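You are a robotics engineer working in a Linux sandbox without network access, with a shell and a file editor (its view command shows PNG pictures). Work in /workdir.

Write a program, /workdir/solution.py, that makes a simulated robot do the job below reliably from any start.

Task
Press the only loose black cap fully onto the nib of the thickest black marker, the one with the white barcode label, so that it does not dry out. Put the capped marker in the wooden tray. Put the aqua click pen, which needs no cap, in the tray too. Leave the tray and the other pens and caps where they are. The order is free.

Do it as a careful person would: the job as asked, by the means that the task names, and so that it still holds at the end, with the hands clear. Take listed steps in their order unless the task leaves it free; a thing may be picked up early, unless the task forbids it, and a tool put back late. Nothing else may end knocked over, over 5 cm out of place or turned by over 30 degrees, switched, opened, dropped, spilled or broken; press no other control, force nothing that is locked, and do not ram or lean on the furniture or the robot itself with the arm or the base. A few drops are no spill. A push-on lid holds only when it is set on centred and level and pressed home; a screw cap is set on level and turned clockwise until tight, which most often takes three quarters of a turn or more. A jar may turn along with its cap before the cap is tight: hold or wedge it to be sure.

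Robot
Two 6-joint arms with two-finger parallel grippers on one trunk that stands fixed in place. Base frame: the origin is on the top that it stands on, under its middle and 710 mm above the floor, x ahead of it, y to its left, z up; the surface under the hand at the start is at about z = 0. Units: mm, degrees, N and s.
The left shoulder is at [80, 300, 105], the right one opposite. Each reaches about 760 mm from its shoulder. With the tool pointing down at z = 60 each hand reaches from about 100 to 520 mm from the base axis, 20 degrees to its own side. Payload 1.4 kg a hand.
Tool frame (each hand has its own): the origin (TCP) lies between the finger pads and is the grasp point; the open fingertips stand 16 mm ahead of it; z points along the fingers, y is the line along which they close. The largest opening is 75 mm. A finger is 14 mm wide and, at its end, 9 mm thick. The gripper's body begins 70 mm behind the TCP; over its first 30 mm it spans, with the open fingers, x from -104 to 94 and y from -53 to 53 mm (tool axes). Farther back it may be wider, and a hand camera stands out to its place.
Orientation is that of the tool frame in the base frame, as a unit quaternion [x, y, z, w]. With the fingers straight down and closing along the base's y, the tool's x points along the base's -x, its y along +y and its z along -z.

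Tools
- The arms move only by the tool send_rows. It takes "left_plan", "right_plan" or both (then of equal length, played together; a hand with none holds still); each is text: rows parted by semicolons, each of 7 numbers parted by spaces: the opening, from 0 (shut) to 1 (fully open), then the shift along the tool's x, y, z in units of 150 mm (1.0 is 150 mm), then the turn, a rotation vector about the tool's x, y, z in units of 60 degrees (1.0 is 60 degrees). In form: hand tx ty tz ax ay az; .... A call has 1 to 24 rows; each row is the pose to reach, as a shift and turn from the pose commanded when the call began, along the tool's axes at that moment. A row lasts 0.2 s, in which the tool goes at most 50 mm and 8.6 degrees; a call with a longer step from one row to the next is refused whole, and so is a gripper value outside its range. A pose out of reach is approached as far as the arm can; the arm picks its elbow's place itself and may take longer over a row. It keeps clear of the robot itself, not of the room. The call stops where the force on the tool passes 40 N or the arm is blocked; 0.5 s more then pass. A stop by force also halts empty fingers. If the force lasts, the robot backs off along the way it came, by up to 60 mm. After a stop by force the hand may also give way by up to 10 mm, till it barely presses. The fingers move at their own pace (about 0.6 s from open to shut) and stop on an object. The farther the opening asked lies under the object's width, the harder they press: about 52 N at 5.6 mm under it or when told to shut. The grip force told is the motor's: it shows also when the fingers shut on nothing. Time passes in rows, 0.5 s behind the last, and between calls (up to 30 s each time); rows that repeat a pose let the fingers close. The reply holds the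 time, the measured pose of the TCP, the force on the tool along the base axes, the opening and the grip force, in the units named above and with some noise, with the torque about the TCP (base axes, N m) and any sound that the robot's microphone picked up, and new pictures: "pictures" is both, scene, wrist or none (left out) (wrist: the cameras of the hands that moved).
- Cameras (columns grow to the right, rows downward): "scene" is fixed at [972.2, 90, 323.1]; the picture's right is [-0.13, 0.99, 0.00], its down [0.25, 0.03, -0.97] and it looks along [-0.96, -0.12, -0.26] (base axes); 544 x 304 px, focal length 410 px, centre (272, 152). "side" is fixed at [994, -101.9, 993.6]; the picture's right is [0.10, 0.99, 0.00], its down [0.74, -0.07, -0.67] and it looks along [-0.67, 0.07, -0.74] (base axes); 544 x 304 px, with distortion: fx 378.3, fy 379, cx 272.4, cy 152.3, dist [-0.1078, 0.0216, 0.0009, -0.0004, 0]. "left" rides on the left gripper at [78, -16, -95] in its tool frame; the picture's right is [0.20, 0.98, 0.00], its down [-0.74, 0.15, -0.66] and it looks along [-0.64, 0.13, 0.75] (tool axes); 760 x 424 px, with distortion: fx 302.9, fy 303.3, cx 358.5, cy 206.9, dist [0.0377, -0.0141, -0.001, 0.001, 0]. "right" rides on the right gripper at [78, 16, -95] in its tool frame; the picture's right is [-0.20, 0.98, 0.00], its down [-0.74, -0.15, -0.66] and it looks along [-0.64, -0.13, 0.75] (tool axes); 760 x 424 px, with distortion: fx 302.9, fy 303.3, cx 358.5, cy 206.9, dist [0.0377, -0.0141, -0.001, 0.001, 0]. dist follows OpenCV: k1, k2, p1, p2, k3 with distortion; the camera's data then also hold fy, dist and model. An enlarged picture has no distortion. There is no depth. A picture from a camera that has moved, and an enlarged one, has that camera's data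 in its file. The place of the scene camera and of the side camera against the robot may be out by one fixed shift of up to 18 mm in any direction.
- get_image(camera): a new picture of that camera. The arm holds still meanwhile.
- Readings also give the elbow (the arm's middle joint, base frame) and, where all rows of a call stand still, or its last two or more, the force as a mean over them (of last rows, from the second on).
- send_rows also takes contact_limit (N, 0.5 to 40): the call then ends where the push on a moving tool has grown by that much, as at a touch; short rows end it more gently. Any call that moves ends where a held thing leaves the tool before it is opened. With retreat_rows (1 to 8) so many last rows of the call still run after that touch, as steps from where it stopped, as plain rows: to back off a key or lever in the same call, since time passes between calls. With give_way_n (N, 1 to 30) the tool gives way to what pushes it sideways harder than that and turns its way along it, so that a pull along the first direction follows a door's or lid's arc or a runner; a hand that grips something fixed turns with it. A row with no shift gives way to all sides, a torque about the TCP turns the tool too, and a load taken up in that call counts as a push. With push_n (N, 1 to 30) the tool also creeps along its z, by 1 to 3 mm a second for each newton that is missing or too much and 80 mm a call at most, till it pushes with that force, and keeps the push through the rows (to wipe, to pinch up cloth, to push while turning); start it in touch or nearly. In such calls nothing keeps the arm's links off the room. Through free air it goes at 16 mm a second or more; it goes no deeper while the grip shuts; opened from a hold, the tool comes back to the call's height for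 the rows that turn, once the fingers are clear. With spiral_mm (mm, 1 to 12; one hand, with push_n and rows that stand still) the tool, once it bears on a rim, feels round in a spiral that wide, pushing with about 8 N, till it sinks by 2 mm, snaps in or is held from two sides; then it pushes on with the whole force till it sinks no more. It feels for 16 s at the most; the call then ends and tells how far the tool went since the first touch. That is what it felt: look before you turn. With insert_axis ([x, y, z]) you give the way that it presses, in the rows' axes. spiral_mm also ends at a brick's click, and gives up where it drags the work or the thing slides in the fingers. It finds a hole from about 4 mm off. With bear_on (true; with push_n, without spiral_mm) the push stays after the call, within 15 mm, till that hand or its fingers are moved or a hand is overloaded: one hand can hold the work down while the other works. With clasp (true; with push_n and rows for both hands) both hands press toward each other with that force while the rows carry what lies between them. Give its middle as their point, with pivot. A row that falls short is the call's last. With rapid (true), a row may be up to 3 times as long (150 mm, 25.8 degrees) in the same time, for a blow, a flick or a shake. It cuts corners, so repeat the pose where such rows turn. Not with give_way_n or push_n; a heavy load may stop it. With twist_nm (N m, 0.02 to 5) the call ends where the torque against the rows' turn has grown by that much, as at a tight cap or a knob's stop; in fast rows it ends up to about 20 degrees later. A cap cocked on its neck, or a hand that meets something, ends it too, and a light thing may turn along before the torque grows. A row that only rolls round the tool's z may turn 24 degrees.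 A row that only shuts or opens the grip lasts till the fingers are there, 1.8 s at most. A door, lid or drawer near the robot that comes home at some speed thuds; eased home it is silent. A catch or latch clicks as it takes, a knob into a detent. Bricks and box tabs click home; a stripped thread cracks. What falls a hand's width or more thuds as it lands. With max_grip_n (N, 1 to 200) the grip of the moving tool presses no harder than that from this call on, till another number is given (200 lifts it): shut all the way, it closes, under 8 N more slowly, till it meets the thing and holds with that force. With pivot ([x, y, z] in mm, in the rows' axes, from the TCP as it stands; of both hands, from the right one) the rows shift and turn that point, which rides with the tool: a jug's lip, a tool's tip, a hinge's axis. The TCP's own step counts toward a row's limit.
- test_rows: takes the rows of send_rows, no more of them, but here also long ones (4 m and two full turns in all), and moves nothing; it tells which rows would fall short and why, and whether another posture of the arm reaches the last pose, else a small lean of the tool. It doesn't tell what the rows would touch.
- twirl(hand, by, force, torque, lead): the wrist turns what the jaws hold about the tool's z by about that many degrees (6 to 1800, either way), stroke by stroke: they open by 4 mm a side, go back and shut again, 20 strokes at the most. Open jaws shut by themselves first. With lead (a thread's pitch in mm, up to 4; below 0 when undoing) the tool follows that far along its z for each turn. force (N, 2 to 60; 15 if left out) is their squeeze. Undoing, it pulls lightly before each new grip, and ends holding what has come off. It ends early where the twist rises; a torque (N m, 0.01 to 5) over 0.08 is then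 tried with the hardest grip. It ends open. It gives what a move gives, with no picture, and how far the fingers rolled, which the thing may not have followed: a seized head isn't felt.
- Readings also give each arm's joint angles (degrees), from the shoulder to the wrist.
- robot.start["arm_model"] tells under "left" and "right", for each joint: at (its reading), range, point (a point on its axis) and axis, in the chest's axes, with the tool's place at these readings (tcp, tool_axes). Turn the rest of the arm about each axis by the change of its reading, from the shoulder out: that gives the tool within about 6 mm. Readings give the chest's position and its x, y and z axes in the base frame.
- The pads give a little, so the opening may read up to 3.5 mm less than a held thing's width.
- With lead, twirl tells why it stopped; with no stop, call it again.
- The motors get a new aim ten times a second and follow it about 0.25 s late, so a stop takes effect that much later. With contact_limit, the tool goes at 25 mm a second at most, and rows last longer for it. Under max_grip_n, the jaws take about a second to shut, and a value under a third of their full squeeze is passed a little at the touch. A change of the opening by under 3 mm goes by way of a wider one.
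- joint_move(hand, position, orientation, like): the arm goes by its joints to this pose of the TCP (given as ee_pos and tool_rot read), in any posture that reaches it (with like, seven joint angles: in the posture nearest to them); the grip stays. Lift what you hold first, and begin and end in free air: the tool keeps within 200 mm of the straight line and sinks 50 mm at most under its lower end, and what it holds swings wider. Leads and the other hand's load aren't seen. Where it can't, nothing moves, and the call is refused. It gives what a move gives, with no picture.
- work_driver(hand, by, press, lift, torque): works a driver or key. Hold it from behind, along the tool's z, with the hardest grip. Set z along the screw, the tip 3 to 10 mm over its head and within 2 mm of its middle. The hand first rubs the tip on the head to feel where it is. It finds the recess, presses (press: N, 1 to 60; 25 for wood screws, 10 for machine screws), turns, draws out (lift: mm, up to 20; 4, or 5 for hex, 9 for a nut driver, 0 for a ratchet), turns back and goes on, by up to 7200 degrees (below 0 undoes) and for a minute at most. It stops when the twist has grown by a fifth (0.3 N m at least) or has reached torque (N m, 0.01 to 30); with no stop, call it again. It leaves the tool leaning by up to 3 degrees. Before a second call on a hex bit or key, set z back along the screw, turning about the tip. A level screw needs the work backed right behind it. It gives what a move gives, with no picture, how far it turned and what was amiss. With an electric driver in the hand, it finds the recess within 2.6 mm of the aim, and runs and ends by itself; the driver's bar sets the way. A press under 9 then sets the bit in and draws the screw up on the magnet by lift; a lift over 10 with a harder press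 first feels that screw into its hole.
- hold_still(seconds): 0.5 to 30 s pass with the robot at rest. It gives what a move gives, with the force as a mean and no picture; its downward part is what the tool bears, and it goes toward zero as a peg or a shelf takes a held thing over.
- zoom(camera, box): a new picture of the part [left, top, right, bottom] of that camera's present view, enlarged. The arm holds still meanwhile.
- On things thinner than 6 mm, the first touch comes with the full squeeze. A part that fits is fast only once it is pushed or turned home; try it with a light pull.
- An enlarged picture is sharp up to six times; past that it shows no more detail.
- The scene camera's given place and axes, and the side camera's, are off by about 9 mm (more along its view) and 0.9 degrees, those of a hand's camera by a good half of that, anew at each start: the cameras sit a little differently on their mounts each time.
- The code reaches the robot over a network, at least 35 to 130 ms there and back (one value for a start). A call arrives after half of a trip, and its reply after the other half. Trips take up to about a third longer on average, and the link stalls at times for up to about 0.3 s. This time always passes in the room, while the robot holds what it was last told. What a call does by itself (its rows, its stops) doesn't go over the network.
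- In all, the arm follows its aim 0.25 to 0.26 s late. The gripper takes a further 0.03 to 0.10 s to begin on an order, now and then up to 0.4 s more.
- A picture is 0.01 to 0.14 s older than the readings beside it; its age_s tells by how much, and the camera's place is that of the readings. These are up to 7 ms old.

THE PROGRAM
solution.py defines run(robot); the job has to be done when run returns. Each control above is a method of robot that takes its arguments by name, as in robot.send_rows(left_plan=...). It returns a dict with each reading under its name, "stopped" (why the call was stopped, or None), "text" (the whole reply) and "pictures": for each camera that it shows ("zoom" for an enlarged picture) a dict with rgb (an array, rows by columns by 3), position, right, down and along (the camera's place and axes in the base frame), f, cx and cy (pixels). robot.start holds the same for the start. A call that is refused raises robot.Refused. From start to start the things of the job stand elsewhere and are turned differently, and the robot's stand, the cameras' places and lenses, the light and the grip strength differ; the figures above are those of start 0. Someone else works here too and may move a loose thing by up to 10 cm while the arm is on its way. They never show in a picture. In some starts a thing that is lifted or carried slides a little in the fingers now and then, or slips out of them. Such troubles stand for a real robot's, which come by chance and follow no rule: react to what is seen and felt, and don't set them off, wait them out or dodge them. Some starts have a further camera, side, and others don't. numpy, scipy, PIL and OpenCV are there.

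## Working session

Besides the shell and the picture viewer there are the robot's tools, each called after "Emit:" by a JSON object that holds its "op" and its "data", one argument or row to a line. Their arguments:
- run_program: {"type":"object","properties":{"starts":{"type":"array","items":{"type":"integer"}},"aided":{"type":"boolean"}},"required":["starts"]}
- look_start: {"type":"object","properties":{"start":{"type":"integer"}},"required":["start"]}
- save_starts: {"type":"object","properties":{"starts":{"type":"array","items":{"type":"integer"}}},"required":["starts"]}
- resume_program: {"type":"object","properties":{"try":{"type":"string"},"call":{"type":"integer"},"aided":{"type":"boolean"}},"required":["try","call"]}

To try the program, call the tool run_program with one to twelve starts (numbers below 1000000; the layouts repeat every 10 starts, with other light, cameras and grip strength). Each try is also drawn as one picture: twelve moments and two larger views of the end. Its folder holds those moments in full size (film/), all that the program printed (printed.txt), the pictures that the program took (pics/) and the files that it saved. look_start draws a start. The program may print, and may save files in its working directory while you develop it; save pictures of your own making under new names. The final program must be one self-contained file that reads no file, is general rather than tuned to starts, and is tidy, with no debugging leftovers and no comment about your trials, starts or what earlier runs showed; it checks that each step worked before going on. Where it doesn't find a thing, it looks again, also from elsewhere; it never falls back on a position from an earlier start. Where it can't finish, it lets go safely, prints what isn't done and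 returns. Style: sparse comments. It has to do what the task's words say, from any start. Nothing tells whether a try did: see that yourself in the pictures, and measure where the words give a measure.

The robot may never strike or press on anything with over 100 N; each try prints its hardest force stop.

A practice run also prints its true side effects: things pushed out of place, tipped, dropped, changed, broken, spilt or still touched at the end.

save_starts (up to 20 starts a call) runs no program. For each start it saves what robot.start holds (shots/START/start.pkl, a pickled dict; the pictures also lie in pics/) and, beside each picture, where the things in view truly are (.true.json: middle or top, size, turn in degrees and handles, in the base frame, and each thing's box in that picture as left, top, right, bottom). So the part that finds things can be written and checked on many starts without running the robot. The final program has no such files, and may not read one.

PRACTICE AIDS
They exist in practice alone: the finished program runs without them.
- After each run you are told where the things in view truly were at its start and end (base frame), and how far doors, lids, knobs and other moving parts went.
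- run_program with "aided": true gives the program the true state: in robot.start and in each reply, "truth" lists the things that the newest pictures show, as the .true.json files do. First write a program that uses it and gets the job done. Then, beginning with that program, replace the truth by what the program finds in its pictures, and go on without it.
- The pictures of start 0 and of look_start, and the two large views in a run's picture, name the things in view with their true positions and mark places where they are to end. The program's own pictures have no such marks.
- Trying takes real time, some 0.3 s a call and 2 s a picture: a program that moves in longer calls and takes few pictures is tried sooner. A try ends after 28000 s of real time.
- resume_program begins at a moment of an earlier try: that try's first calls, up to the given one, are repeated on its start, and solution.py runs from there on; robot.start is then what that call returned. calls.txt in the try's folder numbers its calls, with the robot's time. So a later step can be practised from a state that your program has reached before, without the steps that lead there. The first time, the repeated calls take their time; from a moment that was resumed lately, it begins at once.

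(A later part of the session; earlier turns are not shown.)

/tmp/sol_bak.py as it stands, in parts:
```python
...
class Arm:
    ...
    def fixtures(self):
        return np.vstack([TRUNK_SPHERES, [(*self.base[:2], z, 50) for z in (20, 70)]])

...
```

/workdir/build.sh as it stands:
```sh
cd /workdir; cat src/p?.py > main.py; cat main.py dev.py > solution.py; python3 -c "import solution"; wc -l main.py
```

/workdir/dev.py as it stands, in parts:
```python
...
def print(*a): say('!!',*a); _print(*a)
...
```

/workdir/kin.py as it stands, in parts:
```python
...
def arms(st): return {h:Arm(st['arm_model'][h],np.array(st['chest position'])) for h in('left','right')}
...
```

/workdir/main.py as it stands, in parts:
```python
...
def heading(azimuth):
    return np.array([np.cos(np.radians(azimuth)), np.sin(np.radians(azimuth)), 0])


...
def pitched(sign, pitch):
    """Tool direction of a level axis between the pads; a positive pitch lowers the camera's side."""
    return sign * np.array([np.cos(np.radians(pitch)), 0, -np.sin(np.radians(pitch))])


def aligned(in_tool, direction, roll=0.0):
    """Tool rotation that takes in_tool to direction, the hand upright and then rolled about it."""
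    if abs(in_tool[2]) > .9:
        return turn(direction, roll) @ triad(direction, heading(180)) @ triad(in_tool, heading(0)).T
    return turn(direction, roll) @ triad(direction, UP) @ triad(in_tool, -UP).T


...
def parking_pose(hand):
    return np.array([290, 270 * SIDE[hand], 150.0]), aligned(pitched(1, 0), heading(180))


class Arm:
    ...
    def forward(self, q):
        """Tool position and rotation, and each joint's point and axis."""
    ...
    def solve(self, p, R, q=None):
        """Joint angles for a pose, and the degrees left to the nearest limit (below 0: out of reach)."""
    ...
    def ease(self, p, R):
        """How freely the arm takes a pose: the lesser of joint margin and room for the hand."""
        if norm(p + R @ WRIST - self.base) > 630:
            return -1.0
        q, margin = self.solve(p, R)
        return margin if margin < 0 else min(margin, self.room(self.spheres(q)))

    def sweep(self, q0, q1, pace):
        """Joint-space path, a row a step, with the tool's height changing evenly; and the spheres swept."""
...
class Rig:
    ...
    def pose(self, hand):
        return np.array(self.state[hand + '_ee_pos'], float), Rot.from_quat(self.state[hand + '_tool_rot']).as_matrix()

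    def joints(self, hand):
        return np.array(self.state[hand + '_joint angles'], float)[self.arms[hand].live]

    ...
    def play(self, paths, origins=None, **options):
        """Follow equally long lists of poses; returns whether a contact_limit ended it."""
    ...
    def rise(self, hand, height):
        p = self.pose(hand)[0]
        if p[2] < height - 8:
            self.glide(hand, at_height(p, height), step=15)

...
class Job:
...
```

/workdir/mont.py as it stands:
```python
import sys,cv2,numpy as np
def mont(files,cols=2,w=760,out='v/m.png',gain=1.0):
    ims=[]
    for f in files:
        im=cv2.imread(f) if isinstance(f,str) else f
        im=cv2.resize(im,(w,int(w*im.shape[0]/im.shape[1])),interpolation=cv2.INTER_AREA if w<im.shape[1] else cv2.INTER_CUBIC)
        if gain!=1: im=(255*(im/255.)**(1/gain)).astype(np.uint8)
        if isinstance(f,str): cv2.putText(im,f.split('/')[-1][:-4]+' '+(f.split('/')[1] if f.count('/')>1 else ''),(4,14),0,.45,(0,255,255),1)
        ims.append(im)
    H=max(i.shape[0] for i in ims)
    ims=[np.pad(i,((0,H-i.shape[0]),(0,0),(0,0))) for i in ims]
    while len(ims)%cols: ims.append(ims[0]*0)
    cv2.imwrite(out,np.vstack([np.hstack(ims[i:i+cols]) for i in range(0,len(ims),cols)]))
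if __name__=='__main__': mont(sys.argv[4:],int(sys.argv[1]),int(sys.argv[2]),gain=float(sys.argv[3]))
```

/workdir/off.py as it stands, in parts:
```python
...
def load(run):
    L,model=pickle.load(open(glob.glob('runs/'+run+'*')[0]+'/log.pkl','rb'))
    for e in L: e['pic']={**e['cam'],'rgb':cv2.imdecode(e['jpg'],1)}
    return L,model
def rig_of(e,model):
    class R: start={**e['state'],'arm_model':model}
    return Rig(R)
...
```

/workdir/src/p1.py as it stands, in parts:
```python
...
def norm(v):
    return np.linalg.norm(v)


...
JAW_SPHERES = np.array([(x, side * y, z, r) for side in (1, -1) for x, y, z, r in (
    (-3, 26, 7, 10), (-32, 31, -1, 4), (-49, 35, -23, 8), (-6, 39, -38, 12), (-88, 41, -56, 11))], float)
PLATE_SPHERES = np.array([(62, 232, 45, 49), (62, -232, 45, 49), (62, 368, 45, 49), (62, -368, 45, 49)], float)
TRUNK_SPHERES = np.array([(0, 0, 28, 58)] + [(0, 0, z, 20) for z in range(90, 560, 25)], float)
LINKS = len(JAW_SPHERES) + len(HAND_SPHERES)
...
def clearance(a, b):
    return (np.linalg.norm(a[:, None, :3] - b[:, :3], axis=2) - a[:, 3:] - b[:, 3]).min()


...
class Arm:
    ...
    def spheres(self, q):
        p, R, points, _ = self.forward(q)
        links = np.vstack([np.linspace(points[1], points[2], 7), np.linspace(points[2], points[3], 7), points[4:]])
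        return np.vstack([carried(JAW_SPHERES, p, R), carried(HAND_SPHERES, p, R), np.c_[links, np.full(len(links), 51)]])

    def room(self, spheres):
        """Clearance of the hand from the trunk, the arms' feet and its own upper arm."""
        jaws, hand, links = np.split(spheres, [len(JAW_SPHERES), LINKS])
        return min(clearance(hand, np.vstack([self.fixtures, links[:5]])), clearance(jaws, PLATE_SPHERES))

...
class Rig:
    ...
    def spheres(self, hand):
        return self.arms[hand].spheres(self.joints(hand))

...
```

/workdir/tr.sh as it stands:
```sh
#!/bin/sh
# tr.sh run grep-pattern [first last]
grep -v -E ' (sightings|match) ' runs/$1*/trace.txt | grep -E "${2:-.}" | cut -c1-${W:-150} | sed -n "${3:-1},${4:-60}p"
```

```bash

```

```text
(no output)
```

```bash
cd /workdir && ls -la runs/028*/log.pkl | awk '{print $5,$9}'; ls runs/*/log.pkl | wc -l; W=130 ./tr.sh 028_start51 'pick|look_down|TEXT|!!|touch_down|grip|examine' 1 75
```

```text
16491254 runs/028_start44/log.pkl
15045687 runs/028_start45/log.pkl
17636048 runs/028_start46/log.pkl
15916528 runs/028_start47/log.pkl
15679850 runs/028_start48/log.pkl
19960647 runs/028_start50/log.pkl
18015357 runs/028_start73/log.pkl
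59
   68 c34  p10    examine marker Ax([184 180  10] az86 el0)
   68 c34  p10   > pick marker left Ax([-66   0   8] az0 el-0) 0
   80 c38  p11    look_down None
   84 c39  p11   pick  -> False
  101 c46  p14    examine marker Ax([149 252  14] az90 el0)
  101 c46  p14   > pick marker right Ax([ 27   0 -15] az-180 el41) 20
  115 c48  p14    TEXT ['right hand out of reach, approached as far as the arm can: row 22 (row 22: the arm would meet the other a
  120 c49  p14     TEXT ['right hand out of reach, approached as far as the arm can: row 1 (row 1: the arm would meet the other ar
  121 c50  p15    look_down Ax([148 260  22] az87 el0)
  121 c51  p15     TEXT ['right hand out of reach, approached as far as the arm can: row 1 (row 1: the arm would meet the other ar
  125 c52  p16    look_down Ax([149 259  22] az87 el0)
  130 c55  p16    touch_down 8.1 z=36.5 F=[-1.1, -3.5, -0.8]
  131 c56  p16   pick  -> False
  156 c64  p20    examine marker Ax([150 244  12] az90 el0)
  156 c64  p20   > pick marker right Ax([ 50   0 -35] az-180 el41) 30
  176 c68  p21    look_down None
  176 c69  p21     TEXT ['right hand out of reach, approached as far as the arm can: row 1 (row 1: the arm would meet the other ar
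  179 c69  p21   pick  -> False
  179 c70  p21      TEXT ['right hand out of reach, approached as far as the arm can: row 1 (row 1: the arm would meet the other a
  206 c79  p25    examine marker Ax([149 253  13] az89 el0)
  206 c79  p25   > pick marker left Ax([92  0  8] az-180 el0) 30
  206 c80  p25    TEXT ["left hand out of reach, approached as far as the arm can: row 6 (row 6: the arm would meet the robot's bo
  222 c81  p25     TEXT ["left hand out of reach, approached as far as the arm can: row 4 (row 4: the arm would meet the robot's b
  224 c82  p26    look_down Ax([153 248  17] az89 el0)
  229 c84  p27    look_down Ax([156 248  18] az90 el0)
  235 c87  p27    touch_down 8.9 z=34.5 F=[0.2, 0.9, 1.6]
  236 c88  p27   pick  -> False
  255 c94  p31    examine marker Ax([149 252  13] az89 el0)
  255 c94  p31   > pick marker left Ax([92  0  8] az-180 el0) 30
  255 c95  p31    TEXT ["left hand out of reach, approached as far as the arm can: row 6 (row 6: the arm would meet the robot's bo
  270 c96  p31     TEXT ["left hand out of reach, approached as far as the arm can: row 3 (row 3: the arm would meet the robot's b
  271 c97  p32    look_down Ax([151 249  16] az89 el0)
  282 c99  p33    look_down Ax([155 249  17] az89 el0)
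  287 c102 p33    touch_down 10.7 z=35.2 F=[-1.5, -0.7, 0.3]
  288 c103 p33   pick  -> False
  304 c109 p37    examine marker Ax([148 246  10] az90 el0)
  304 c109 p37   > pick marker right Ax([ 27   0 -15] az-180 el41) 20
  321 c112 p37     TEXT ['right hand out of reach, approached as far as the arm can: row 1 (row 1: the arm would meet the other ar
  322 c112 p37  !! Setback: the right arm fell short
  334 c117 p39    examine marker Ax([153 260  21] az89 el0)
  334 c117 p39   > pick marker left Ax([64  0 26] az-180 el-15) 30
  334 c118 p39    TEXT ["left hand out of reach, approached as far as the arm can: row 10 (row 10: the arm would meet the robot's 
  348 c120 p40    look_down Ax([153 244  18] az89 el0)
  352 c122 p41    look_down Ax([154 245  16] az89 el0)
  356 c125 p41    touch_down 13.9 z=37.2 F=[0.6, 0.3, 0.1]
  358 c126 p41   pick  -> False
  374 c132 p45    examine marker Ax([147 246  10] az90 el0)
  374 c132 p45   > pick marker left Ax([89  0 32] az-180 el-15) 20
  374 c133 p45    TEXT ["left hand out of reach, approached as far as the arm can: row 4 (row 4: the arm would meet the robot's bo
  388 c134 p45     TEXT ["left hand out of reach, approached as far as the arm can: row 2 (row 2: the arm would meet the robot's b
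  389 c135 p46    look_down Ax([152 243  13] az89 el0)
  389 c136 p46     TEXT ["left hand out of reach, approached as far as the arm can: row 1 (row 1: the arm would meet the robot's b
  394 c137 p47    look_down Ax([152 242  13] az89 el0)
  398 c140 p47    touch_down 10.9 z=31.8 F=[1.1, 1.0, -0.1]
  400 c141 p47   pick  -> False
  417 c147 p51    examine marker Ax([147 246  10] az89 el0)
  417 c147 p51   > pick marker right Ax([20  0 -5] az-180 el34) 20
  437 c150 p52    look_down None
  437 c151 p52     TEXT ['right hand out of reach, approached as far as the arm can: row 1 (row 1: the arm would meet the other ar
  441 c151 p52   pick  -> False
  441 c152 p52      TEXT ['right hand out of reach, approached as far as the arm can: row 1 (row 1: the arm would meet the other a
  456 c157 p54    examine marker Ax([152 260  20] az89 el0)
  456 c157 p54   > pick marker left Ax([89  0 32] az-180 el-15) 30
  456 c158 p54    TEXT ["left hand out of reach, approached as far as the arm can: row 10 (row 10: the arm would meet the robot's 
  470 c160 p55    look_down Ax([153 243  18] az88 el0)
  476 c162 p56    look_down Ax([154 245  17] az89 el0)
  481 c165 p56    touch_down 14.0 z=37.7 F=[-1.3, -0.6, 0.7]
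  482 c166 p56   pick  -> False
  499 c172 p60    examine marker Ax([147 246  10] az89 el0)
  499 c172 p60   > pick marker right Ax([20  0 -5] az-180 el34) 20
  518 c175 p61    look_down None
  518 c176 p61     TEXT ['right hand out of reach, approached as far as the arm can: row 1 (row 1: the arm would meet the other ar
  521 c176 p61   pick  -> False
  521 c177 p61      TEXT ['right hand out of reach, approached as far as the arm can: row 1 (row 1: the arm would meet the other a
  535 c182 p63    examine marker Ax([152 260  20] az89 el0)
```

```bash
cd /workdir && W=130 ./tr.sh 028_start49 'pick|look_down|TEXT|!!|touch_down|grip|examine' 1 60; W=130 ./tr.sh 028_start50 'pick|look_down|TEXT|!!|touch_down|grip|examine' 1 24
```

```text
   49 c28  p8     examine marker Ax([179  99  12] az86 el0)
   49 c28  p8    > pick marker left Ax([-65   0  22] az0 el-12) 0
   56 c31  p9     look_down None
   59 c32  p9    pick  -> False
   80 c42  p14    examine marker None
  105 c52  p19    examine marker None
  159 c68  p25    examine marker None
  206 c80  p30    examine marker None
  235 c90  p35    examine marker None
  282 c105 p41    examine marker None
  314 c116 p46    examine marker None
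  361 c134 p53    examine marker None
  386 c145 p58    examine marker None
  412 c156 p61     TEXT ['right hand out of reach, approached as far as the arm can: row 4 (row 4: the arm would meet the other ar
  417 c157 p61     TEXT ['left hand out of reach, approached as far as the arm can: row 1 (row 1: the arm would meet the other arm
  417 c158 p61      TEXT ['left hand out of reach, approached as far as the arm can: row 1 (row 1: the arm would meet the other ar
  418 c158 p61  !! Setback: the left arm fell short
  418 c159 p61     TEXT ['right hand out of reach, approached as far as the arm can: row 1 (row 1: the arm would meet the other ar
  445 c170 p66    examine marker None
  501 c188 p74    examine marker None
  524 c198 p79    examine marker None
  565 c216 p85    examine marker None
  601 c229 p90    examine marker None
  630 c240 p95    examine marker None
  659 c252 p100   examine marker None
  695 c270 p107   examine marker None
  718 c282 p112   examine marker None
  742 c293 p116   examine marker Ax([112 142  11] az72 el0)
  742 c293 p116  > pick marker left Ax([-23   0   2] az0 el15) 0
  752 c296 p116    TEXT ["left hand out of reach, approached as far as the arm can: row 3 (row 3: the arm would meet the robot's b
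  753 c297 p117   look_down Ax([108 143   6] az73 el0)
  753 c298 p117    TEXT ["left hand out of reach, approached as far as the arm can: row 1 (row 1: the arm would meet the robot's b
  755 c299 p118   look_down Ax([108 143   6] az73 el0)
  760 c302 p118   touch_down 5.3 z=19.2 F=[0.2, -1.5, 1.9]
  761 c303 p118   grip left 0 gap 11.1 f 58
  762 c304 p118  pick  -> True
  773 c308 p118   touch_down 3.8 z=20.0 F=[-0.3, -0.1, 1.5]
  774 c309 p118   grip left 24 gap 24.2 f 0
  779 c313 p120   examine marker Ax([264  -6   9] az-179 el0)
  779 c313 p120  > pick marker left Ax([-65   0  22] az0 el-12) 0
  787 c316 p121   look_down Ax([261  -3  15] az180 el0)
  790 c318 p122   look_down Ax([262  -3  15] az180 el0)
  794 c320 p122   touch_down -1.1 z=21.9 F=[0.0, -0.6, 2.2]
  795 c321 p122   grip left 0 gap 14.9 f 59
  796 c322 p122  pick  -> True
  802 c327 p124   examine cap Ax([215 -56  13] az-177 el0)
  802 c327 p124  > pick cap right Ax([20  0 15] az-180 el-15) 0
  813 c331 p125   look_down Ax([217 -55   8] az-178 el0)
  814 c333 p126   look_down Ax([217 -55   8] az-177 el0)
  817 c335 p126   touch_down 0.9 z=18.2 F=[-1.1, 1.4, 1.2]
  818 c336 p126   grip right 0 gap 15.1 f 58
  820 c337 p126  pick  -> True
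  857 c360 p130   TEXT ['heard: snap']
  864 c364 p130  grip right 42 gap 42.1 f 0
  874 c372 p132   examine tray Ax([ 530 -156    9] az172 el0)
  886 c378 p132   touch_down 7.0 z=23.3 F=[-1.2, 1.0, 1.0]
  887 c379 p132   grip left 28 gap 27.8 f 0
  896 c385 p134   examine capped marker Ax([ 213 -138   10] az105 el0)
  899 c388 p136   examine capped marker Ax([ 212 -137    9] az105 el0)
  899 c388 p136  > pick capped marker right Ax([66  0  8] az-180 el0) 0
   64 c31  p9     examine marker Ax([178 108  10] az89 el0)
   64 c31  p9    > pick marker left Ax([-65   0  22] az0 el-12) 0
   71 c34  p10    look_down None
   75 c35  p10   pick  -> False
   97 c45  p15    examine marker Ax([170 191  12] az88 el0)
   97 c45  p15   > pick marker left Ax([-36   0   8] az0 el-0) 0
  111 c48  p15     TEXT ["left hand out of reach, approached as far as the arm can: row 2 (row 2: the arm would meet the robot's b
  112 c49  p16    look_down Ax([173 192  11] az89 el0)
  112 c50  p16     TEXT ["left hand out of reach, approached as far as the arm can: row 1 (row 1: the arm would meet the robot's b
  117 c51  p17    look_down Ax([173 192  11] az89 el0)
  122 c53  p17    touch_down -2.3 z=17.1 F=[0.2, -0.2, 0.9]
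  124 c54  p17    grip left 0 gap 15.3 f 52
  125 c55  p17   pick  -> True
  125 c56  p17    TEXT ['stopped in row 10 (left hand): the held thing left the tool; the commanded pose is now the measured one']
  128 c56  p17  !! Setback: the marker slipped from the left hand
  129 c57  p17   grip left 40 gap 39.6 f 0
  139 c64  p20    examine marker Ax([194 152  10] az100 el0)
  139 c64  p20   > pick marker left Ax([-65   0  22] az0 el-12) 0
  147 c67  p21    look_down Ax([196 153  10] az100 el0)
  149 c69  p22    look_down Ax([196 153  10] az100 el0)
  153 c71  p22    touch_down -0.6 z=17.7 F=[-1.2, 1.2, 0.4]
  154 c72  p22    grip left 0 gap 15.2 f 52
  155 c73  p22   pick  -> True
  164 c78  p24    examine cap Ax([219 -50  13] az-179 el0)
```

```bash
cd /workdir && cat hint.py; cat t28.py; W=130 ./tr.sh 028_start51 'pick|look_down|!!|touch_down|grip|examine' 66 125 | grep -v examine | tail -32; sed -n '1,3p;30,33p' runs/028_start51/calls.txt | cut -c1-150; grep -h -o "row [0-9]*: the arm would meet[^)]*" runs/028*/trace.txt | cut -d: -f2 | sort | uniq -c
```

```text
def plan(rig,hand,poses,opening):
    p0,R0=rig.pose(hand)
    return '; '.join(' '.join('%.4f'%v for v in (opening,*(R0.T@(p-p0)/150),*(Rot.from_matrix(R0.T@R).as_rotvec(degrees=True)/60))) for p,R in poses)
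def _run(robot):
    import re
    job=Job(robot); rig=job.rig; arm=rig.arms['right']; rng=np.random.default_rng(2); out=[]
    via=arm.solve(np.array([330,-100,120.]),aligned(pitched(1,0),heading(200)))[0]
    while len(out)<1300:
        own=len(out)%3==0; sg=-1 if own else 1
        az=rng.uniform(0,360) if own else rng.uniform(30,140)
        R=aligned(pitched(-1,rng.uniform(-15,20) if own else rng.uniform(0,45)),heading(az),rng.uniform(-35,35))
        B=np.array([rng.uniform(60,120),sg*rng.uniform(190,270),rng.uniform(5,25)])
        d=unit(heading(-sg*rng.uniform(-10,80))+UP*rng.choice([0,0,.4,1]))
        A=B+130*d
        if min(arm.ease(B+k*d,R) for k in (130,90,55))<8: continue
        op=rng.choice([0,.3,.48,.7]); q=arm.solve(A,R)[0]
        qs=[via,np.r_[via[:5],q[5]/2],np.r_[via[:5],q[5]]]+list(np.linspace(np.r_[via[:5],q[5]],q,6)[1:])
        poses=[arm.forward(a)[:2] for a in qs]; n=len(poses)
        ks=np.arange(122,-5,-8)[:16]
        t=robot.test_rows(right_plan=plan(rig,'right',poses+[(B+k*d,R) for k in ks],op))['text']
        m=re.search(r'\(row (\d+): ([^;]*); short by ([\d.]+)',t)
        out.append((B,d,R,op,m and (int(m.group(1))-1-n,m.group(2),float(m.group(3)))))
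    pickle.dump(out,open('probe.pkl','wb'))
from off import *
L,model=load('017_start33'); 
class R: start={**L[0]['state'],'arm_model':model}
job=Job(R)
for (x,y) in eval(sys.argv[1]):
    a=Axis.through(np.array([x,y,8.]),heading(90),61)
    out=[]; t=time.time()
    for hand,hold,roll in islice(job.ways_to_take(MARKER,a,NIB_GRASPS),4):
        p,Rr=pose_for(hold,a,MARKER.grip,roll)
        st=(np.array([0,0,16.5-8])-hold.origin)@hold.direction
        out.append('%s s%.0f p%.0f%+d r%d e%.0f'%(hand[0],st,np.degrees(np.arcsin(-hold.direction[2]*np.sign(hold.direction[0]))),np.sign(hold.direction[0]),roll,job.rig.arms[hand].ease(p,Rr)))
    print(x,y,out,round(time.time()-t,1))
  745 c258 p90  !! Setback: the right arm fell short
  757 c263 p92   > pick marker left Ax([102   0  36] az-180 el-15) 10
  770 c266 p93    look_down Ax([151 242  12] az89 el0)
  773 c268 p94    look_down Ax([151 242  12] az89 el0)
  778 c271 p94    touch_down 5.2 z=25.3 F=[-0.8, 0.0, 0.6]
  779 c272 p94    grip left 0 gap 15.0 f 51
  781 c273 p94   pick  -> True
  806 c281 p94    touch_down 4.6 z=20.8 F=[-2.4, 4.6, -0.3]
  807 c282 p94    grip left 28 gap 28.0 f 0
  864 c311 p106  > pick marker left Ax([-65   0  22] az0 el-12) 0
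  875 c315 p107   look_down Ax([410 -15   8] az-160 el0)
  877 c317 p108   look_down Ax([411 -15   7] az-159 el0)
  880 c319 p108   touch_down 2.3 z=17.5 F=[0.6, 0.0, 0.8]
  881 c320 p108   grip left 0 gap 15.3 f 50
  882 c321 p108  pick  -> True
  896 c327 p110  > pick cap right Ax([20  0 15] az-180 el-15) 0
  900 c330 p111   look_down Ax([219  -5  15] az177 el0)
  901 c332 p112   look_down Ax([217  -5  15] az177 el0)
  904 c334 p112   touch_down 1.2 z=25.1 F=[-0.7, 0.4, -0.1]
  905 c335 p112   grip right 0 gap 14.9 f 50
  907 c336 p112  pick  -> True
  961 c367 p117  grip right 42 gap 41.9 f 0
  978 c376 p118   touch_down 2.1 z=18.4 F=[-1.3, 2.3, -0.8]
  979 c377 p118   grip left 28 gap 28.0 f 0
  992 c386 p122  > pick capped marker right Ax([-66   0   8] az0 el-0) 0
  997 c389 p123   look_down Ax([251 -20  12] az137 el0)
  998 c391 p124   look_down Ax([251 -20  13] az137 el0)
 1002 c393 p124   touch_down -2.2 z=19.2 F=[-2.6, -3.1, -0.1]
 1003 c394 p124   grip right 0 gap 15.2 f 51
 1004 c395 p124  pick  -> True
 1017 c405 p126  touch_down 3.2 z=21.0 F=[-0.6, -0.3, 1.1]
 1018 c406 p126  grip right 28 gap 28.0 f 0
1 0.8 s send_rows
2 1.9 s send_rows
3 3.3 s send_rows
30 60.8 s get_image
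31 65.0 s zoom
32 68.4 s send_rows
33 68.5 s get_image
      1  the arm would meet the other arm; short by 10.0 mm and 1.0 degrees
      1  the arm would meet the other arm; short by 10.0 mm and 2.0 degrees
      1  the arm would meet the other arm; short by 13.0 mm and 0.0 degrees
      1  the arm would meet the other arm; short by 13.0 mm and 2.0 degrees
      1  the arm would meet the other arm; short by 15.0 mm and 2.0 degrees
      1  the arm would meet the other arm; short by 18.0 mm and 0.0 degrees
      1  the arm would meet the other arm; short by 23.0 mm and 0.0 degrees
      1  the arm would meet the other arm; short by 23.0 mm and 3.0 degrees
      1  the arm would meet the other arm; short by 25.0 mm and 6.0 degrees
      1  the arm would meet the other arm; short by 31.0 mm and 4.0 degrees
      1  the arm would meet the other arm; short by 4.0 mm and 0.0 degrees
      1  the arm would meet the other arm; short by 5.0 mm and 0.0 degrees
      1  the arm would meet the other arm; short by 5.0 mm and 1.0 degrees
      1  the arm would meet the other arm; short by 6.0 mm and 0.0 degrees
      2  the arm would meet the other arm; short by 8.0 mm and 0.0 degrees
      1  the arm would meet the other arm; short by 8.0 mm and 1.0 degrees
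      2  the arm would meet the other arm; short by 9.0 mm and 0.0 degrees
      1  the arm would meet the robot's body; short by 10.0 mm and 5.0 degrees
      2  the arm would meet the robot's body; short by 11.0 mm and 6.0 degrees
      1  the arm would meet the robot's body; short by 12.0 mm and 3.0 degrees
      1  the arm would meet the robot's body; short by 14.0 mm and 4.0 degrees
      1  the arm would meet the robot's body; short by 17.0 mm and 3.0 degrees
      1  the arm would meet the robot's body; short by 17.0 mm and 6.0 degrees
      1  the arm would meet the robot's body; short by 18.0 mm and 6.0 degrees
      1  the arm would meet the robot's body; short by 19.0 mm and 0.0 degrees
      1  the arm would meet the robot's body; short by 20.0 mm and 0.0 degrees
      1  the arm would meet the robot's body; short by 20.0 mm and 3.0 degrees
      1  the arm would meet the robot's body; short by 22.0 mm and 1.0 degrees
      1  the arm would meet the robot's body; short by 3.0 mm and 0.0 degrees
      1  the arm would meet the robot's body; short by 4.0 mm and 2.0 degrees
      3  the arm would meet the robot's body; short by 5.0 mm and 2.0 degrees
      1  the arm would meet the robot's body; short by 7.0 mm and 2.0 degrees
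      2  the arm would meet the robot's body; short by 8.0 mm and 3.0 degrees
      1  the arm would meet the robot's body; short by 8.0 mm and 4.0 degrees
```

```bash
cd /workdir && cat > hint.py <<'E'
def plan(rig,hand,poses,opening):
    p0,R0=rig.pose(hand)
    return '; '.join(' '.join('%.4f'%v for v in (opening,*(R0.T@(p-p0)/150),*(Rot.from_matrix(R0.T@R).as_rotvec(degrees=True)/60))) for p,R in poses)
def _run(robot):
    import re
    job=Job(robot); rig=job.rig; rng=np.random.default_rng(3); out=[]
    arm=rig.arms['left']; corner=arm.solve(*parking_pose('left'))[0]; outw=corner+np.eye(6)[0]*80*arm.axes[0,2]
    rig.rise('left',100); rig.play({'left':arm.sweep(rig.joints('left'),corner,1)[0]}); rig.play({'left':arm.sweep(rig.joints('left'),outw,1)[0]})
    arm=rig.arms['right']
    via=arm.solve(np.array([330,-200,120.]),aligned(pitched(1,0),heading(200)))[0]
    while len(out)<1200:
        own=len(out)%4>0; sg=-1 if own else 1
        azd=rng.uniform(-60,90) if own else rng.uniform(-80,0)
        d=heading(azd)
        az=rng.choice([90,-90])+rng.uniform(-40,40) if own else rng.uniform(50,130)
        R=aligned(pitched(rng.choice([-1,1]) if not own else -1,rng.uniform(-25,35) if own else rng.uniform(10,45)),heading(az),rng.uniform(-30,30))
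        B=np.array([60,sg*300,rng.choice([14,14,25,50,72])])+d*(60 if own else 50)
        A=B+150*d
        if min(arm.ease(B+k*d,R) for k in (150,110))<8 or arm.solve(B+70*d,R)[1]<0: continue
        op=rng.choice([.3,.48,.48,.7]); q=arm.solve(A,R)[0]
        qs=[via,np.r_[via[:5],q[5]/2],np.r_[via[:5],q[5]]]+list(np.linspace(np.r_[via[:5],q[5]],q,6)[1:])
        poses=[arm.forward(a)[:2] for a in qs]; n=len(poses)
        ks=np.arange(135,-5,-9)[:16]
        t=robot.test_rows(right_plan=plan(rig,'right',poses+[(B+k*d,R) for k in ks],op))['text']
        m=re.search(r'\(row (\d+): ([^;]*); short by ([\d.]+)',t)
        out.append((B,d,R,op,m and (int(m.group(1))-1-n,m.group(2),float(m.group(3))),t))
    pickle.dump((out,rig.joints('left')),open('probe.pkl','wb'))
E
cat main.py dev.py hint.py > solution.py
```

```text
(no output)
```

Emit:
{"op": "resume_program", "data": {
  "try": "runs/028_start44",
  "call": 4
}}

```text
start 44: the program ran to its end; ended at 94 s after 1202 calls; force stops 0; side effects: none; picture: runs/029_start44/film.png
truly, at the start (base frame, mm): thick black marker middle [180.0, 119.0, 8.0], turned -180.0 degrees; wooden pen tray middle [256.0, -290.0, 12.0], turned 112.0 degrees; aqua click pen middle [460.0, 14.0, 5.0], turned -160.0 degrees; pen holder middle [477.0, 326.0, 51.0], turned -83.0 degrees; black brush pen middle [373.0, 234.0, 5.0], turned -98.0 degrees; grey rollerball pen middle [334.0, 315.0, 5.0], turned -92.0 degrees; olive gel pen middle [333.0, 279.0, 4.0], turned -94.0 degrees; black double marker middle [367.0, 222.0, 5.0], turned -99.0 degrees; peach gel pen middle [346.0, 215.0, 5.0], turned -99.0 degrees; grey twin-tip pen middle [337.0, 206.0, 4.0], turned -100.0 degrees; long double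 marker cap middle [302.0, 233.0, 6.0], turned 81.0 degrees; black sign pen middle [357.0, 189.0, 5.0], turned -99.0 degrees; phone stand middle [452.0, -473.0, 37.0], turned -114.0 degrees; frosted gel pen middle [300.0, 131.0, 4.0], turned -97.0 degrees; charcoal pencil guard middle [369.0, 93.0, 4.0], turned -88.0 degrees; long red twin marker cap middle [362.0, 84.0, 5.0], turned -88.0 degrees
truly, at the end (base frame, mm): thick black marker middle [180.0, 119.0, 8.0], turned -180.0 degrees; wooden pen tray middle [256.0, -290.0, 12.0], turned 112.0 degrees; aqua click pen middle [460.0, 14.0, 5.0], turned -160.0 degrees; sponge middle [270.0, 590.0, 16.0]; thick marker cap middle [201.0, -111.0, 7.0], turned -90.0 degrees; frosted gel pen cap middle [369.0, -63.0, 4.0], turned -102.0 degrees; rollerball cap middle [304.0, -42.0, 5.0], turned 12.0 degrees; olive gel pen cap middle [450.0, -86.0, 4.0], turned 81.0 degrees; clipped twin-tip pen cap middle [313.0, -28.0, 5.0], turned -158.0 degrees; phone stand middle [452.0, -473.0, 37.0], turned -114.0 degrees; scribble pad middle [275.0, -535.0, 5.0], turned -94.0 degrees; peach gel pen cap middle [357.0, -6.0, 5.0], turned -170.0 degrees; dried-out brown marker middle [387.0, 646.0, 7.0], turned -90.0 degrees; plain twin-tip pen cap middle [372.0, 12.0, 4.0], turned -142.0 degrees; grey rollerball pen middle [334.0, 315.0, 5.0], turned -92.0 degrees; black twin marker middle [322.0, 32.0, 4.0], turned -90.0 degrees
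```

```bash
cd /workdir && sh build.sh && cat > t35.py <<'E'
from off import *
from collections import Counter
out,ql=pickle.load(open('runs/029_start44/probe.pkl','rb'))
L,model=load('028_start44'); rig=rig_of(L[0],model); arm=rig.arms['right']
print(Counter((o[0][1]<0,o[4] and (o[4][0]>=1,o[4][1])) for o in out))
ks=np.arange(135,-5,-9)
rows=[]
for B,d,R,op,m,t in out:
    if not m or m[0]<1: continue
    k=ks[m[0]]+m[2]; p=B+k*d; q,mg=arm.solve(p,R); S=arm.spheres(q)
    rows.append((B[1]<0,m[1],p,R,op,q,mg,arm.room(S),clearance(S,rig.arms['left'].spheres(ql))))
pickle.dump(rows,open('rows.pkl','wb'))
for own in (True,False):
    for why in set(r[1] for r in rows):
        rr=[r for r in rows if r[0]==own and r[1]==why]
        if rr: print(own,why,len(rr),'room',np.percentile([r[7] for r in rr],[0,5,25,50,75,95,100]),'margin',np.percentile([r[6] for r in rr],[5,50,95]),'other',np.percentile([r[8] for r in rr],[5,50,95]))
print(out[1][5][:600])
E
python3 t35.py
```

```text
1529 main.py
Counter({(np.True_, (True, "the arm would meet the robot's body")): 899, (np.False_, (True, "the arm would meet the robot's body")): 229, (np.False_, (True, 'the arm would meet the other arm')): 65, (np.False_, (True, 'joint 4 at its end (1 is at the shoulder)')): 3, (np.False_, (True, "the arm can't take that pose from this posture")): 3, (np.True_, (False, "the arm would meet the robot's body")): 1})
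True the arm would meet the robot's body 899 room [-39.5 -11.5  -2.6   3.1   7.6  12.3  21.8] margin [10.2 21.4 29.9] other [309.  452.1 519.7]
False the arm would meet the robot's body 229 room [-26.8 -10.7  -2.6   6.9   9.6  13.5  17.8] margin [24.8 54.3 72.3] other [ 3.8 36.3 68.5]
False the arm would meet the other arm 65 room [-28.8 -21.9  -0.3   5.1  15.1  20.3  23.6] margin [25.3 46.3 69.1] other [-13.4   8.3  24.5]
False joint 4 at its end (1 is at the shoulder) 3 room [-15.4 -15.  -13.8 -12.2  -9.8  -7.8  -7.3] margin [-1.  -1.   0.7] other [1.1 1.7 5.8]
False the arm can't take that pose from this posture 3 room [-14.8 -13.7  -9.2  -3.5  -0.4   2.    2.6] margin [ 0.4 13.  13.1] other [4.7 7.1 9.2]
right hand would fall short: row 18, 19, 20, 21, 22, 23, 24 (row 18: the arm would meet the robot's body; short by 5.0 mm and 0.0 degrees; no clear posture reaches the last pose from here)
```

```bash
cd /workdir && ls runs/*/probe.pkl; cat > t36.py <<'E'
from off import *
L,model=load('028_start44'); rig=rig_of(L[0],model); arm=rig.arms['right']
rows=pickle.load(open('rows.pkl','rb'))
rows=[r for r in rows if 'meet' in r[1]]
from collections import defaultdict
G=defaultdict(list)
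for own,why,p,R,op,q,mg,room,oth in rows:
    S=arm.spheres(q); jaws,hand,links=np.split(S,[len(JAW_SPHERES),LINKS])
    F=np.vstack([arm.fixtures,links[:5]]); nT=len(TRUNK_SPHERES)
    D=np.linalg.norm(hand[:,None,:3]-F[:,:3],axis=2)-hand[:,3:]-F[:,3]
    E=np.linalg.norm(jaws[:,None,:3]-PLATE_SPHERES[:,:3],axis=2)-jaws[:,3:]-PLATE_SPHERES[:,3]
    if D.min()<E.min(): i,j=np.unravel_index(D.argmin(),D.shape); key=('hand',i,'fix',j-nT)
    else: i,j=np.unravel_index(E.argmin(),E.shape); key=('jaw',i%5,'plate',j)
    G[(bool(own),why[-4:])+tuple(map(str,key))].append((room,op,p[2]))
for k in sorted(G,key=lambda k:-len(G[k]))[:22]:
    v=np.array(G[k]); print(k,len(v),np.percentile(v[:,0],[5,25,50,75,95]),[round(np.median(v[v[:,1]==o,0]),1) if (v[:,1]==o).any() else None for o in (.3,.48,.7)])
print(arm.points.round(), arm.fixtures[len(TRUNK_SPHERES):])
E
python3 t36.py
```

```text
runs/024_start33/probe.pkl
runs/025_start33/probe.pkl
runs/029_start44/probe.pkl
(True, 'body', 'hand', '8', 'fix', '6') 266 [-8.  -3.1  1.4  5.9 11.5] [np.float64(1.4), np.float64(1.5), np.float64(1.4)]
(True, 'body', 'hand', '7', 'fix', '6') 251 [-6.9 -2.6  1.2  5.1 11.7] [np.float64(0.4), np.float64(1.2), np.float64(2.8)]
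(True, 'body', 'hand', '4', 'fix', '7') 75 [-23.8 -13.7  -6.1   3.5   7.9] [np.float64(-0.9), np.float64(-2.6), np.float64(-14.5)]
(False, 'body', 'jaw', '1', 'plate', '0') 63 [-9.8 -3.6  1.7  7.6 11.1] [np.float64(4.0), np.float64(2.0), np.float64(-2.7)]
(True, 'body', 'jaw', '3', 'plate', '1') 59 [ 5.9  8.2  9.9 12.  16.2] [np.float64(9.3), np.float64(11.3), np.float64(9.0)]
(False, 'body', 'jaw', '0', 'plate', '0') 57 [-23.8  -3.3   7.4   9.5  11.1] [np.float64(9.1), np.float64(6.4), np.float64(5.9)]
(True, 'body', 'jaw', '3', 'plate', '3') 46 [ 3.5  5.8  7.2  8.3 12.8] [np.float64(7.9), np.float64(7.2), np.float64(6.2)]
(False, 'body', 'jaw', '2', 'plate', '0') 42 [-7.2 -2.4  6.7 10.8 13.3] [np.float64(6.7), np.float64(5.8), np.float64(9.2)]
(True, 'body', 'jaw', '0', 'plate', '1') 40 [-7.1  5.5  9.6 10.4 12.7] [np.float64(9.2), np.float64(9.7), np.float64(9.2)]
(True, 'body', 'jaw', '0', 'plate', '3') 40 [-4.4  5.3  6.5  8.5 10.8] [np.float64(7.7), np.float64(7.4), np.float64(5.5)]
(True, 'body', 'hand', '4', 'fix', '8') 34 [-35.5 -15.8  -6.5  -1.7   5.3] [np.float64(-5.0), np.float64(-4.9), np.float64(-13.1)]
(False, 'body', 'jaw', '3', 'plate', '0') 33 [ 7.5  9.2 10.2 12.1 16.1] [np.float64(10.3), np.float64(10.6), np.float64(9.9)]
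(True, 'body', 'hand', '4', 'fix', '6') 30 [-10.5   0.2   3.3   6.3   7.5] [np.float64(5.5), np.float64(3.6), np.float64(0.2)]
(False, 'body', 'hand', '6', 'fix', '5') 20 [-8.5 -5.8 -2.3  4.2  7.1] [np.float64(-3.7), np.float64(-1.6), np.float64(0.0)]
(True, 'body', 'hand', '5', 'fix', '6') 17 [-3.5  0.7  4.9  8.2 11.3] [np.float64(5.0), np.float64(4.8), np.float64(6.3)]
(False, ' arm', 'hand', '6', 'fix', '5') 17 [-16.9  -2.8   1.2   2.6   7.6] [np.float64(-2.7), np.float64(2.0), np.float64(1.0)]
(False, ' arm', 'hand', '8', 'fix', '4') 17 [-0.4  5.   6.9 14.  17.3] [np.float64(9.1), np.float64(5.8), np.float64(7.8)]
(False, ' arm', 'hand', '6', 'fix', '4') 14 [ 3.6 14.6 16.9 20.3 22.6] [np.float64(11.9), np.float64(17.7), np.float64(17.5)]
(True, 'body', 'hand', '6', 'fix', '6') 12 [-6.6 -2.6 -0.   2.   9.4] [np.float64(1.7), np.float64(-1.9), np.float64(0.6)]
(False, ' arm', 'jaw', '0', 'plate', '0') 9 [-27.8 -24.7 -20.4 -19.2  12.5] [np.float64(-23.2), np.float64(-22.0), np.float64(-20.4)]
(True, 'body', 'hand', '3', 'fix', '6') 8 [-3.8 -0.6  0.6  3.3 17.3] [np.float64(-4.3), np.float64(0.5), np.float64(5.1)]
(False, 'body', 'hand', '6', 'fix', '4') 7 [ 5.5  6.4  7.   8.9 12.5] [None, np.float64(6.7), np.float64(10.4)]
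[[  60. -300.   64.]
 [  80. -300.  105.]
 [ 191. -299.  344.]
 [ 442. -298.  372.]
 [ 481. -298.  298.]
 [ 442. -298.  262.]] [[  60. -300.   20.   50.]
 [  60. -300.   70.   50.]
 [  60.  300.   20.   50.]
 [  60.  300.   70.   50.]
 [  60.  300.  110.   51.]
 [  60.  300.  160.   51.]]
```

```bash
cd /workdir && cat > t37.py <<'E'
from off import *
L,model=load('028_start44'); rig=rig_of(L[0],model); arm=rig.arms['right']
rows=[r for r in pickle.load(open('rows.pkl','rb')) if 'body' in r[1]]
data=[(r[2],r[3],r[4],r[5]) for r in rows]
ks=np.arange(122,-5,-8)
for B,d,R,op,m in pickle.load(open('runs/025_start33/probe.pkl','rb')):
    if m and m[0]>=1 and 'body' in m[1]:
        p=B+(ks[m[0]]+m[2])*d; data.append((p,R,op,arm.solve(p,R)[0]))
P=np.array([d[0] for d in data]); Rm=np.array([d[1] for d in data]); OP=np.array([d[2] for d in data])
pts=np.array([arm.forward(d[3])[2] for d in data]); axs=np.array([arm.forward(d[3])[3] for d in data])
pickle.dump((P,Rm,OP,pts,axs),open('fitdata.pkl','wb')); print(len(P))
E
python3 t37.py; cat > t38.py <<'E'
import numpy as np,pickle
from scipy.optimize import least_squares
np.set_printoptions(precision=0,suppress=True,linewidth=200)
P,Rm,OP,pts,axs=pickle.load(open('fitdata.pkl','rb')); n=len(P)
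H0=np.array([(-4,0,4,19),(-27,0,-49,31),(-44,0,-125,38),(29,0,-117,22),(84,0,-117,27)],float)
Hs=np.array([(-68,32,-80,33),(-22,32,-72,37),(60,20,-110,20)],float)
J0=np.array([(-3,8,7,10),(-32,13,-1,4),(-49,17,-23,8),(-6,21,-38,12),(-88,23,-56,11)],float)
F0=np.array([68,45,58, 20,50,70,50],float)
U0=np.array([(0,0,51),(.17,0,51),(.33,0,51),(.5,0,51),(.67,0,51)],float)*[100,1,1]
x0=np.r_[H0.ravel(),Hs.ravel(),J0.ravel(),F0,U0.ravel()]
def unpack(x):
    a=np.split(x,np.cumsum([20,12,20,7])); return a[0].reshape(-1,4),a[1].reshape(-1,4),a[2].reshape(-1,4),a[3],a[4].reshape(-1,3)
def model(x,soft=1.0,arg=False):
    H,S,J,F,U=unpack(x)
    h=np.vstack([H,S,S*[1,-1,1,1]])[None].repeat(n,0)
    j=J[None].repeat(n,0); j[:,:,1]+=OP[:,None]*37.5; j=np.concatenate([j,j*[1,-1,1,1]],1)
    h=np.concatenate([h,j],1); c=P[:,None]+np.einsum('nij,nkj->nki',Rm,h[...,:3])
    fix=np.array([(61,s*300+k*F[0],F[1],F[2]) for s in(1,-1) for k in(1,-1)]+[(60,s*300,F[3],F[4]) for s in(1,-1)]+[(60,s*300,F[5],F[6]) for s in(1,-1)]+[(0,0,28,58),(60,300,110,51),(60,300,160,51)])
    up=pts[:,1,None]+(pts[:,2]-pts[:,1])[:,None]*U[None,:,:1]/100
    up=np.concatenate([up+s*axs[:,1,None]*U[None,:,1:2] for s in(1,-1)],1)
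    f=np.concatenate([fix[None].repeat(n,0),np.concatenate([up,np.tile(U[:,2],2)[None,:,None].repeat(n,0)],2)],1)
    D=(np.linalg.norm(c[:,:,None]-f[:,None,:,:3],axis=3)-h[:,:,None,3]-f[:,None,:,3]).reshape(n,-1)
    m=D.min(1)
    if arg: return np.unravel_index(D.argmin(1),(h.shape[1],f.shape[1]))
    return m-soft*np.log(np.exp(-(D-m[:,None])/soft).sum(1)) if soft else m
x=x0.copy(); x[-15:].reshape(-1,3)[:,1]=8; x[-15:].reshape(-1,3)[:,2]-=5
for soft in (2,.5):
    x=least_squares(lambda y:np.r_[model(y,soft),(y-x0)*.15],x,loss='soft_l1',f_scale=1.5,max_nfev=25).x
    print(np.percentile(model(x,0),[1,5,25,50,75,95,99]).round(1).tolist())
for a in unpack(x): print(a.round().tolist())
i,j=model(x,arg=True); print(np.bincount(i),np.bincount(j))
E
time python3 t38.py
```

```text
2388
[-11.8, -7.7, -2.1, 0.7, 3.3, 7.6, 11.5]
[-12.3, -8.1, -2.6, 0.1, 2.7, 7.3, 11.1]
[[-6.0, 29.0, 4.0, 8.0], [-23.0, -8.0, -56.0, 21.0], [-34.0, -0.0, -117.0, 42.0], [26.0, 4.0, -114.0, 10.0], [81.0, 19.0, -114.0, 6.0]]
[[-72.0, 36.0, -60.0, 21.0], [-11.0, 40.0, -53.0, 18.0], [56.0, 3.0, -112.0, -3.0]]
[[5.0, 17.0, 10.0, -6.0], [-32.0, 10.0, 6.0, -5.0], [-49.0, 25.0, -10.0, -3.0], [18.0, 37.0, -22.0, -19.0], [-89.0, 17.0, -51.0, 2.0]]
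[67.0, 42.0, 54.0, 19.0, 49.0, 82.0, 60.0]
[[-1.0, 1.0, 59.0], [16.0, -0.0, 61.0], [40.0, 0.0, 58.0], [50.0, 3.0, 50.0], [67.0, 3.0, 49.0]]
[482   4  81   4 108 187 391   0  68 390   1  52  93 281  68   9  60  29  23  57] [   0 1048  475  132    0    0   21    0    2    3   14  271   58    3    0    0  343   11    7]
real	4m3.812s
user	3m18.814s
sys	0m37.416s
```

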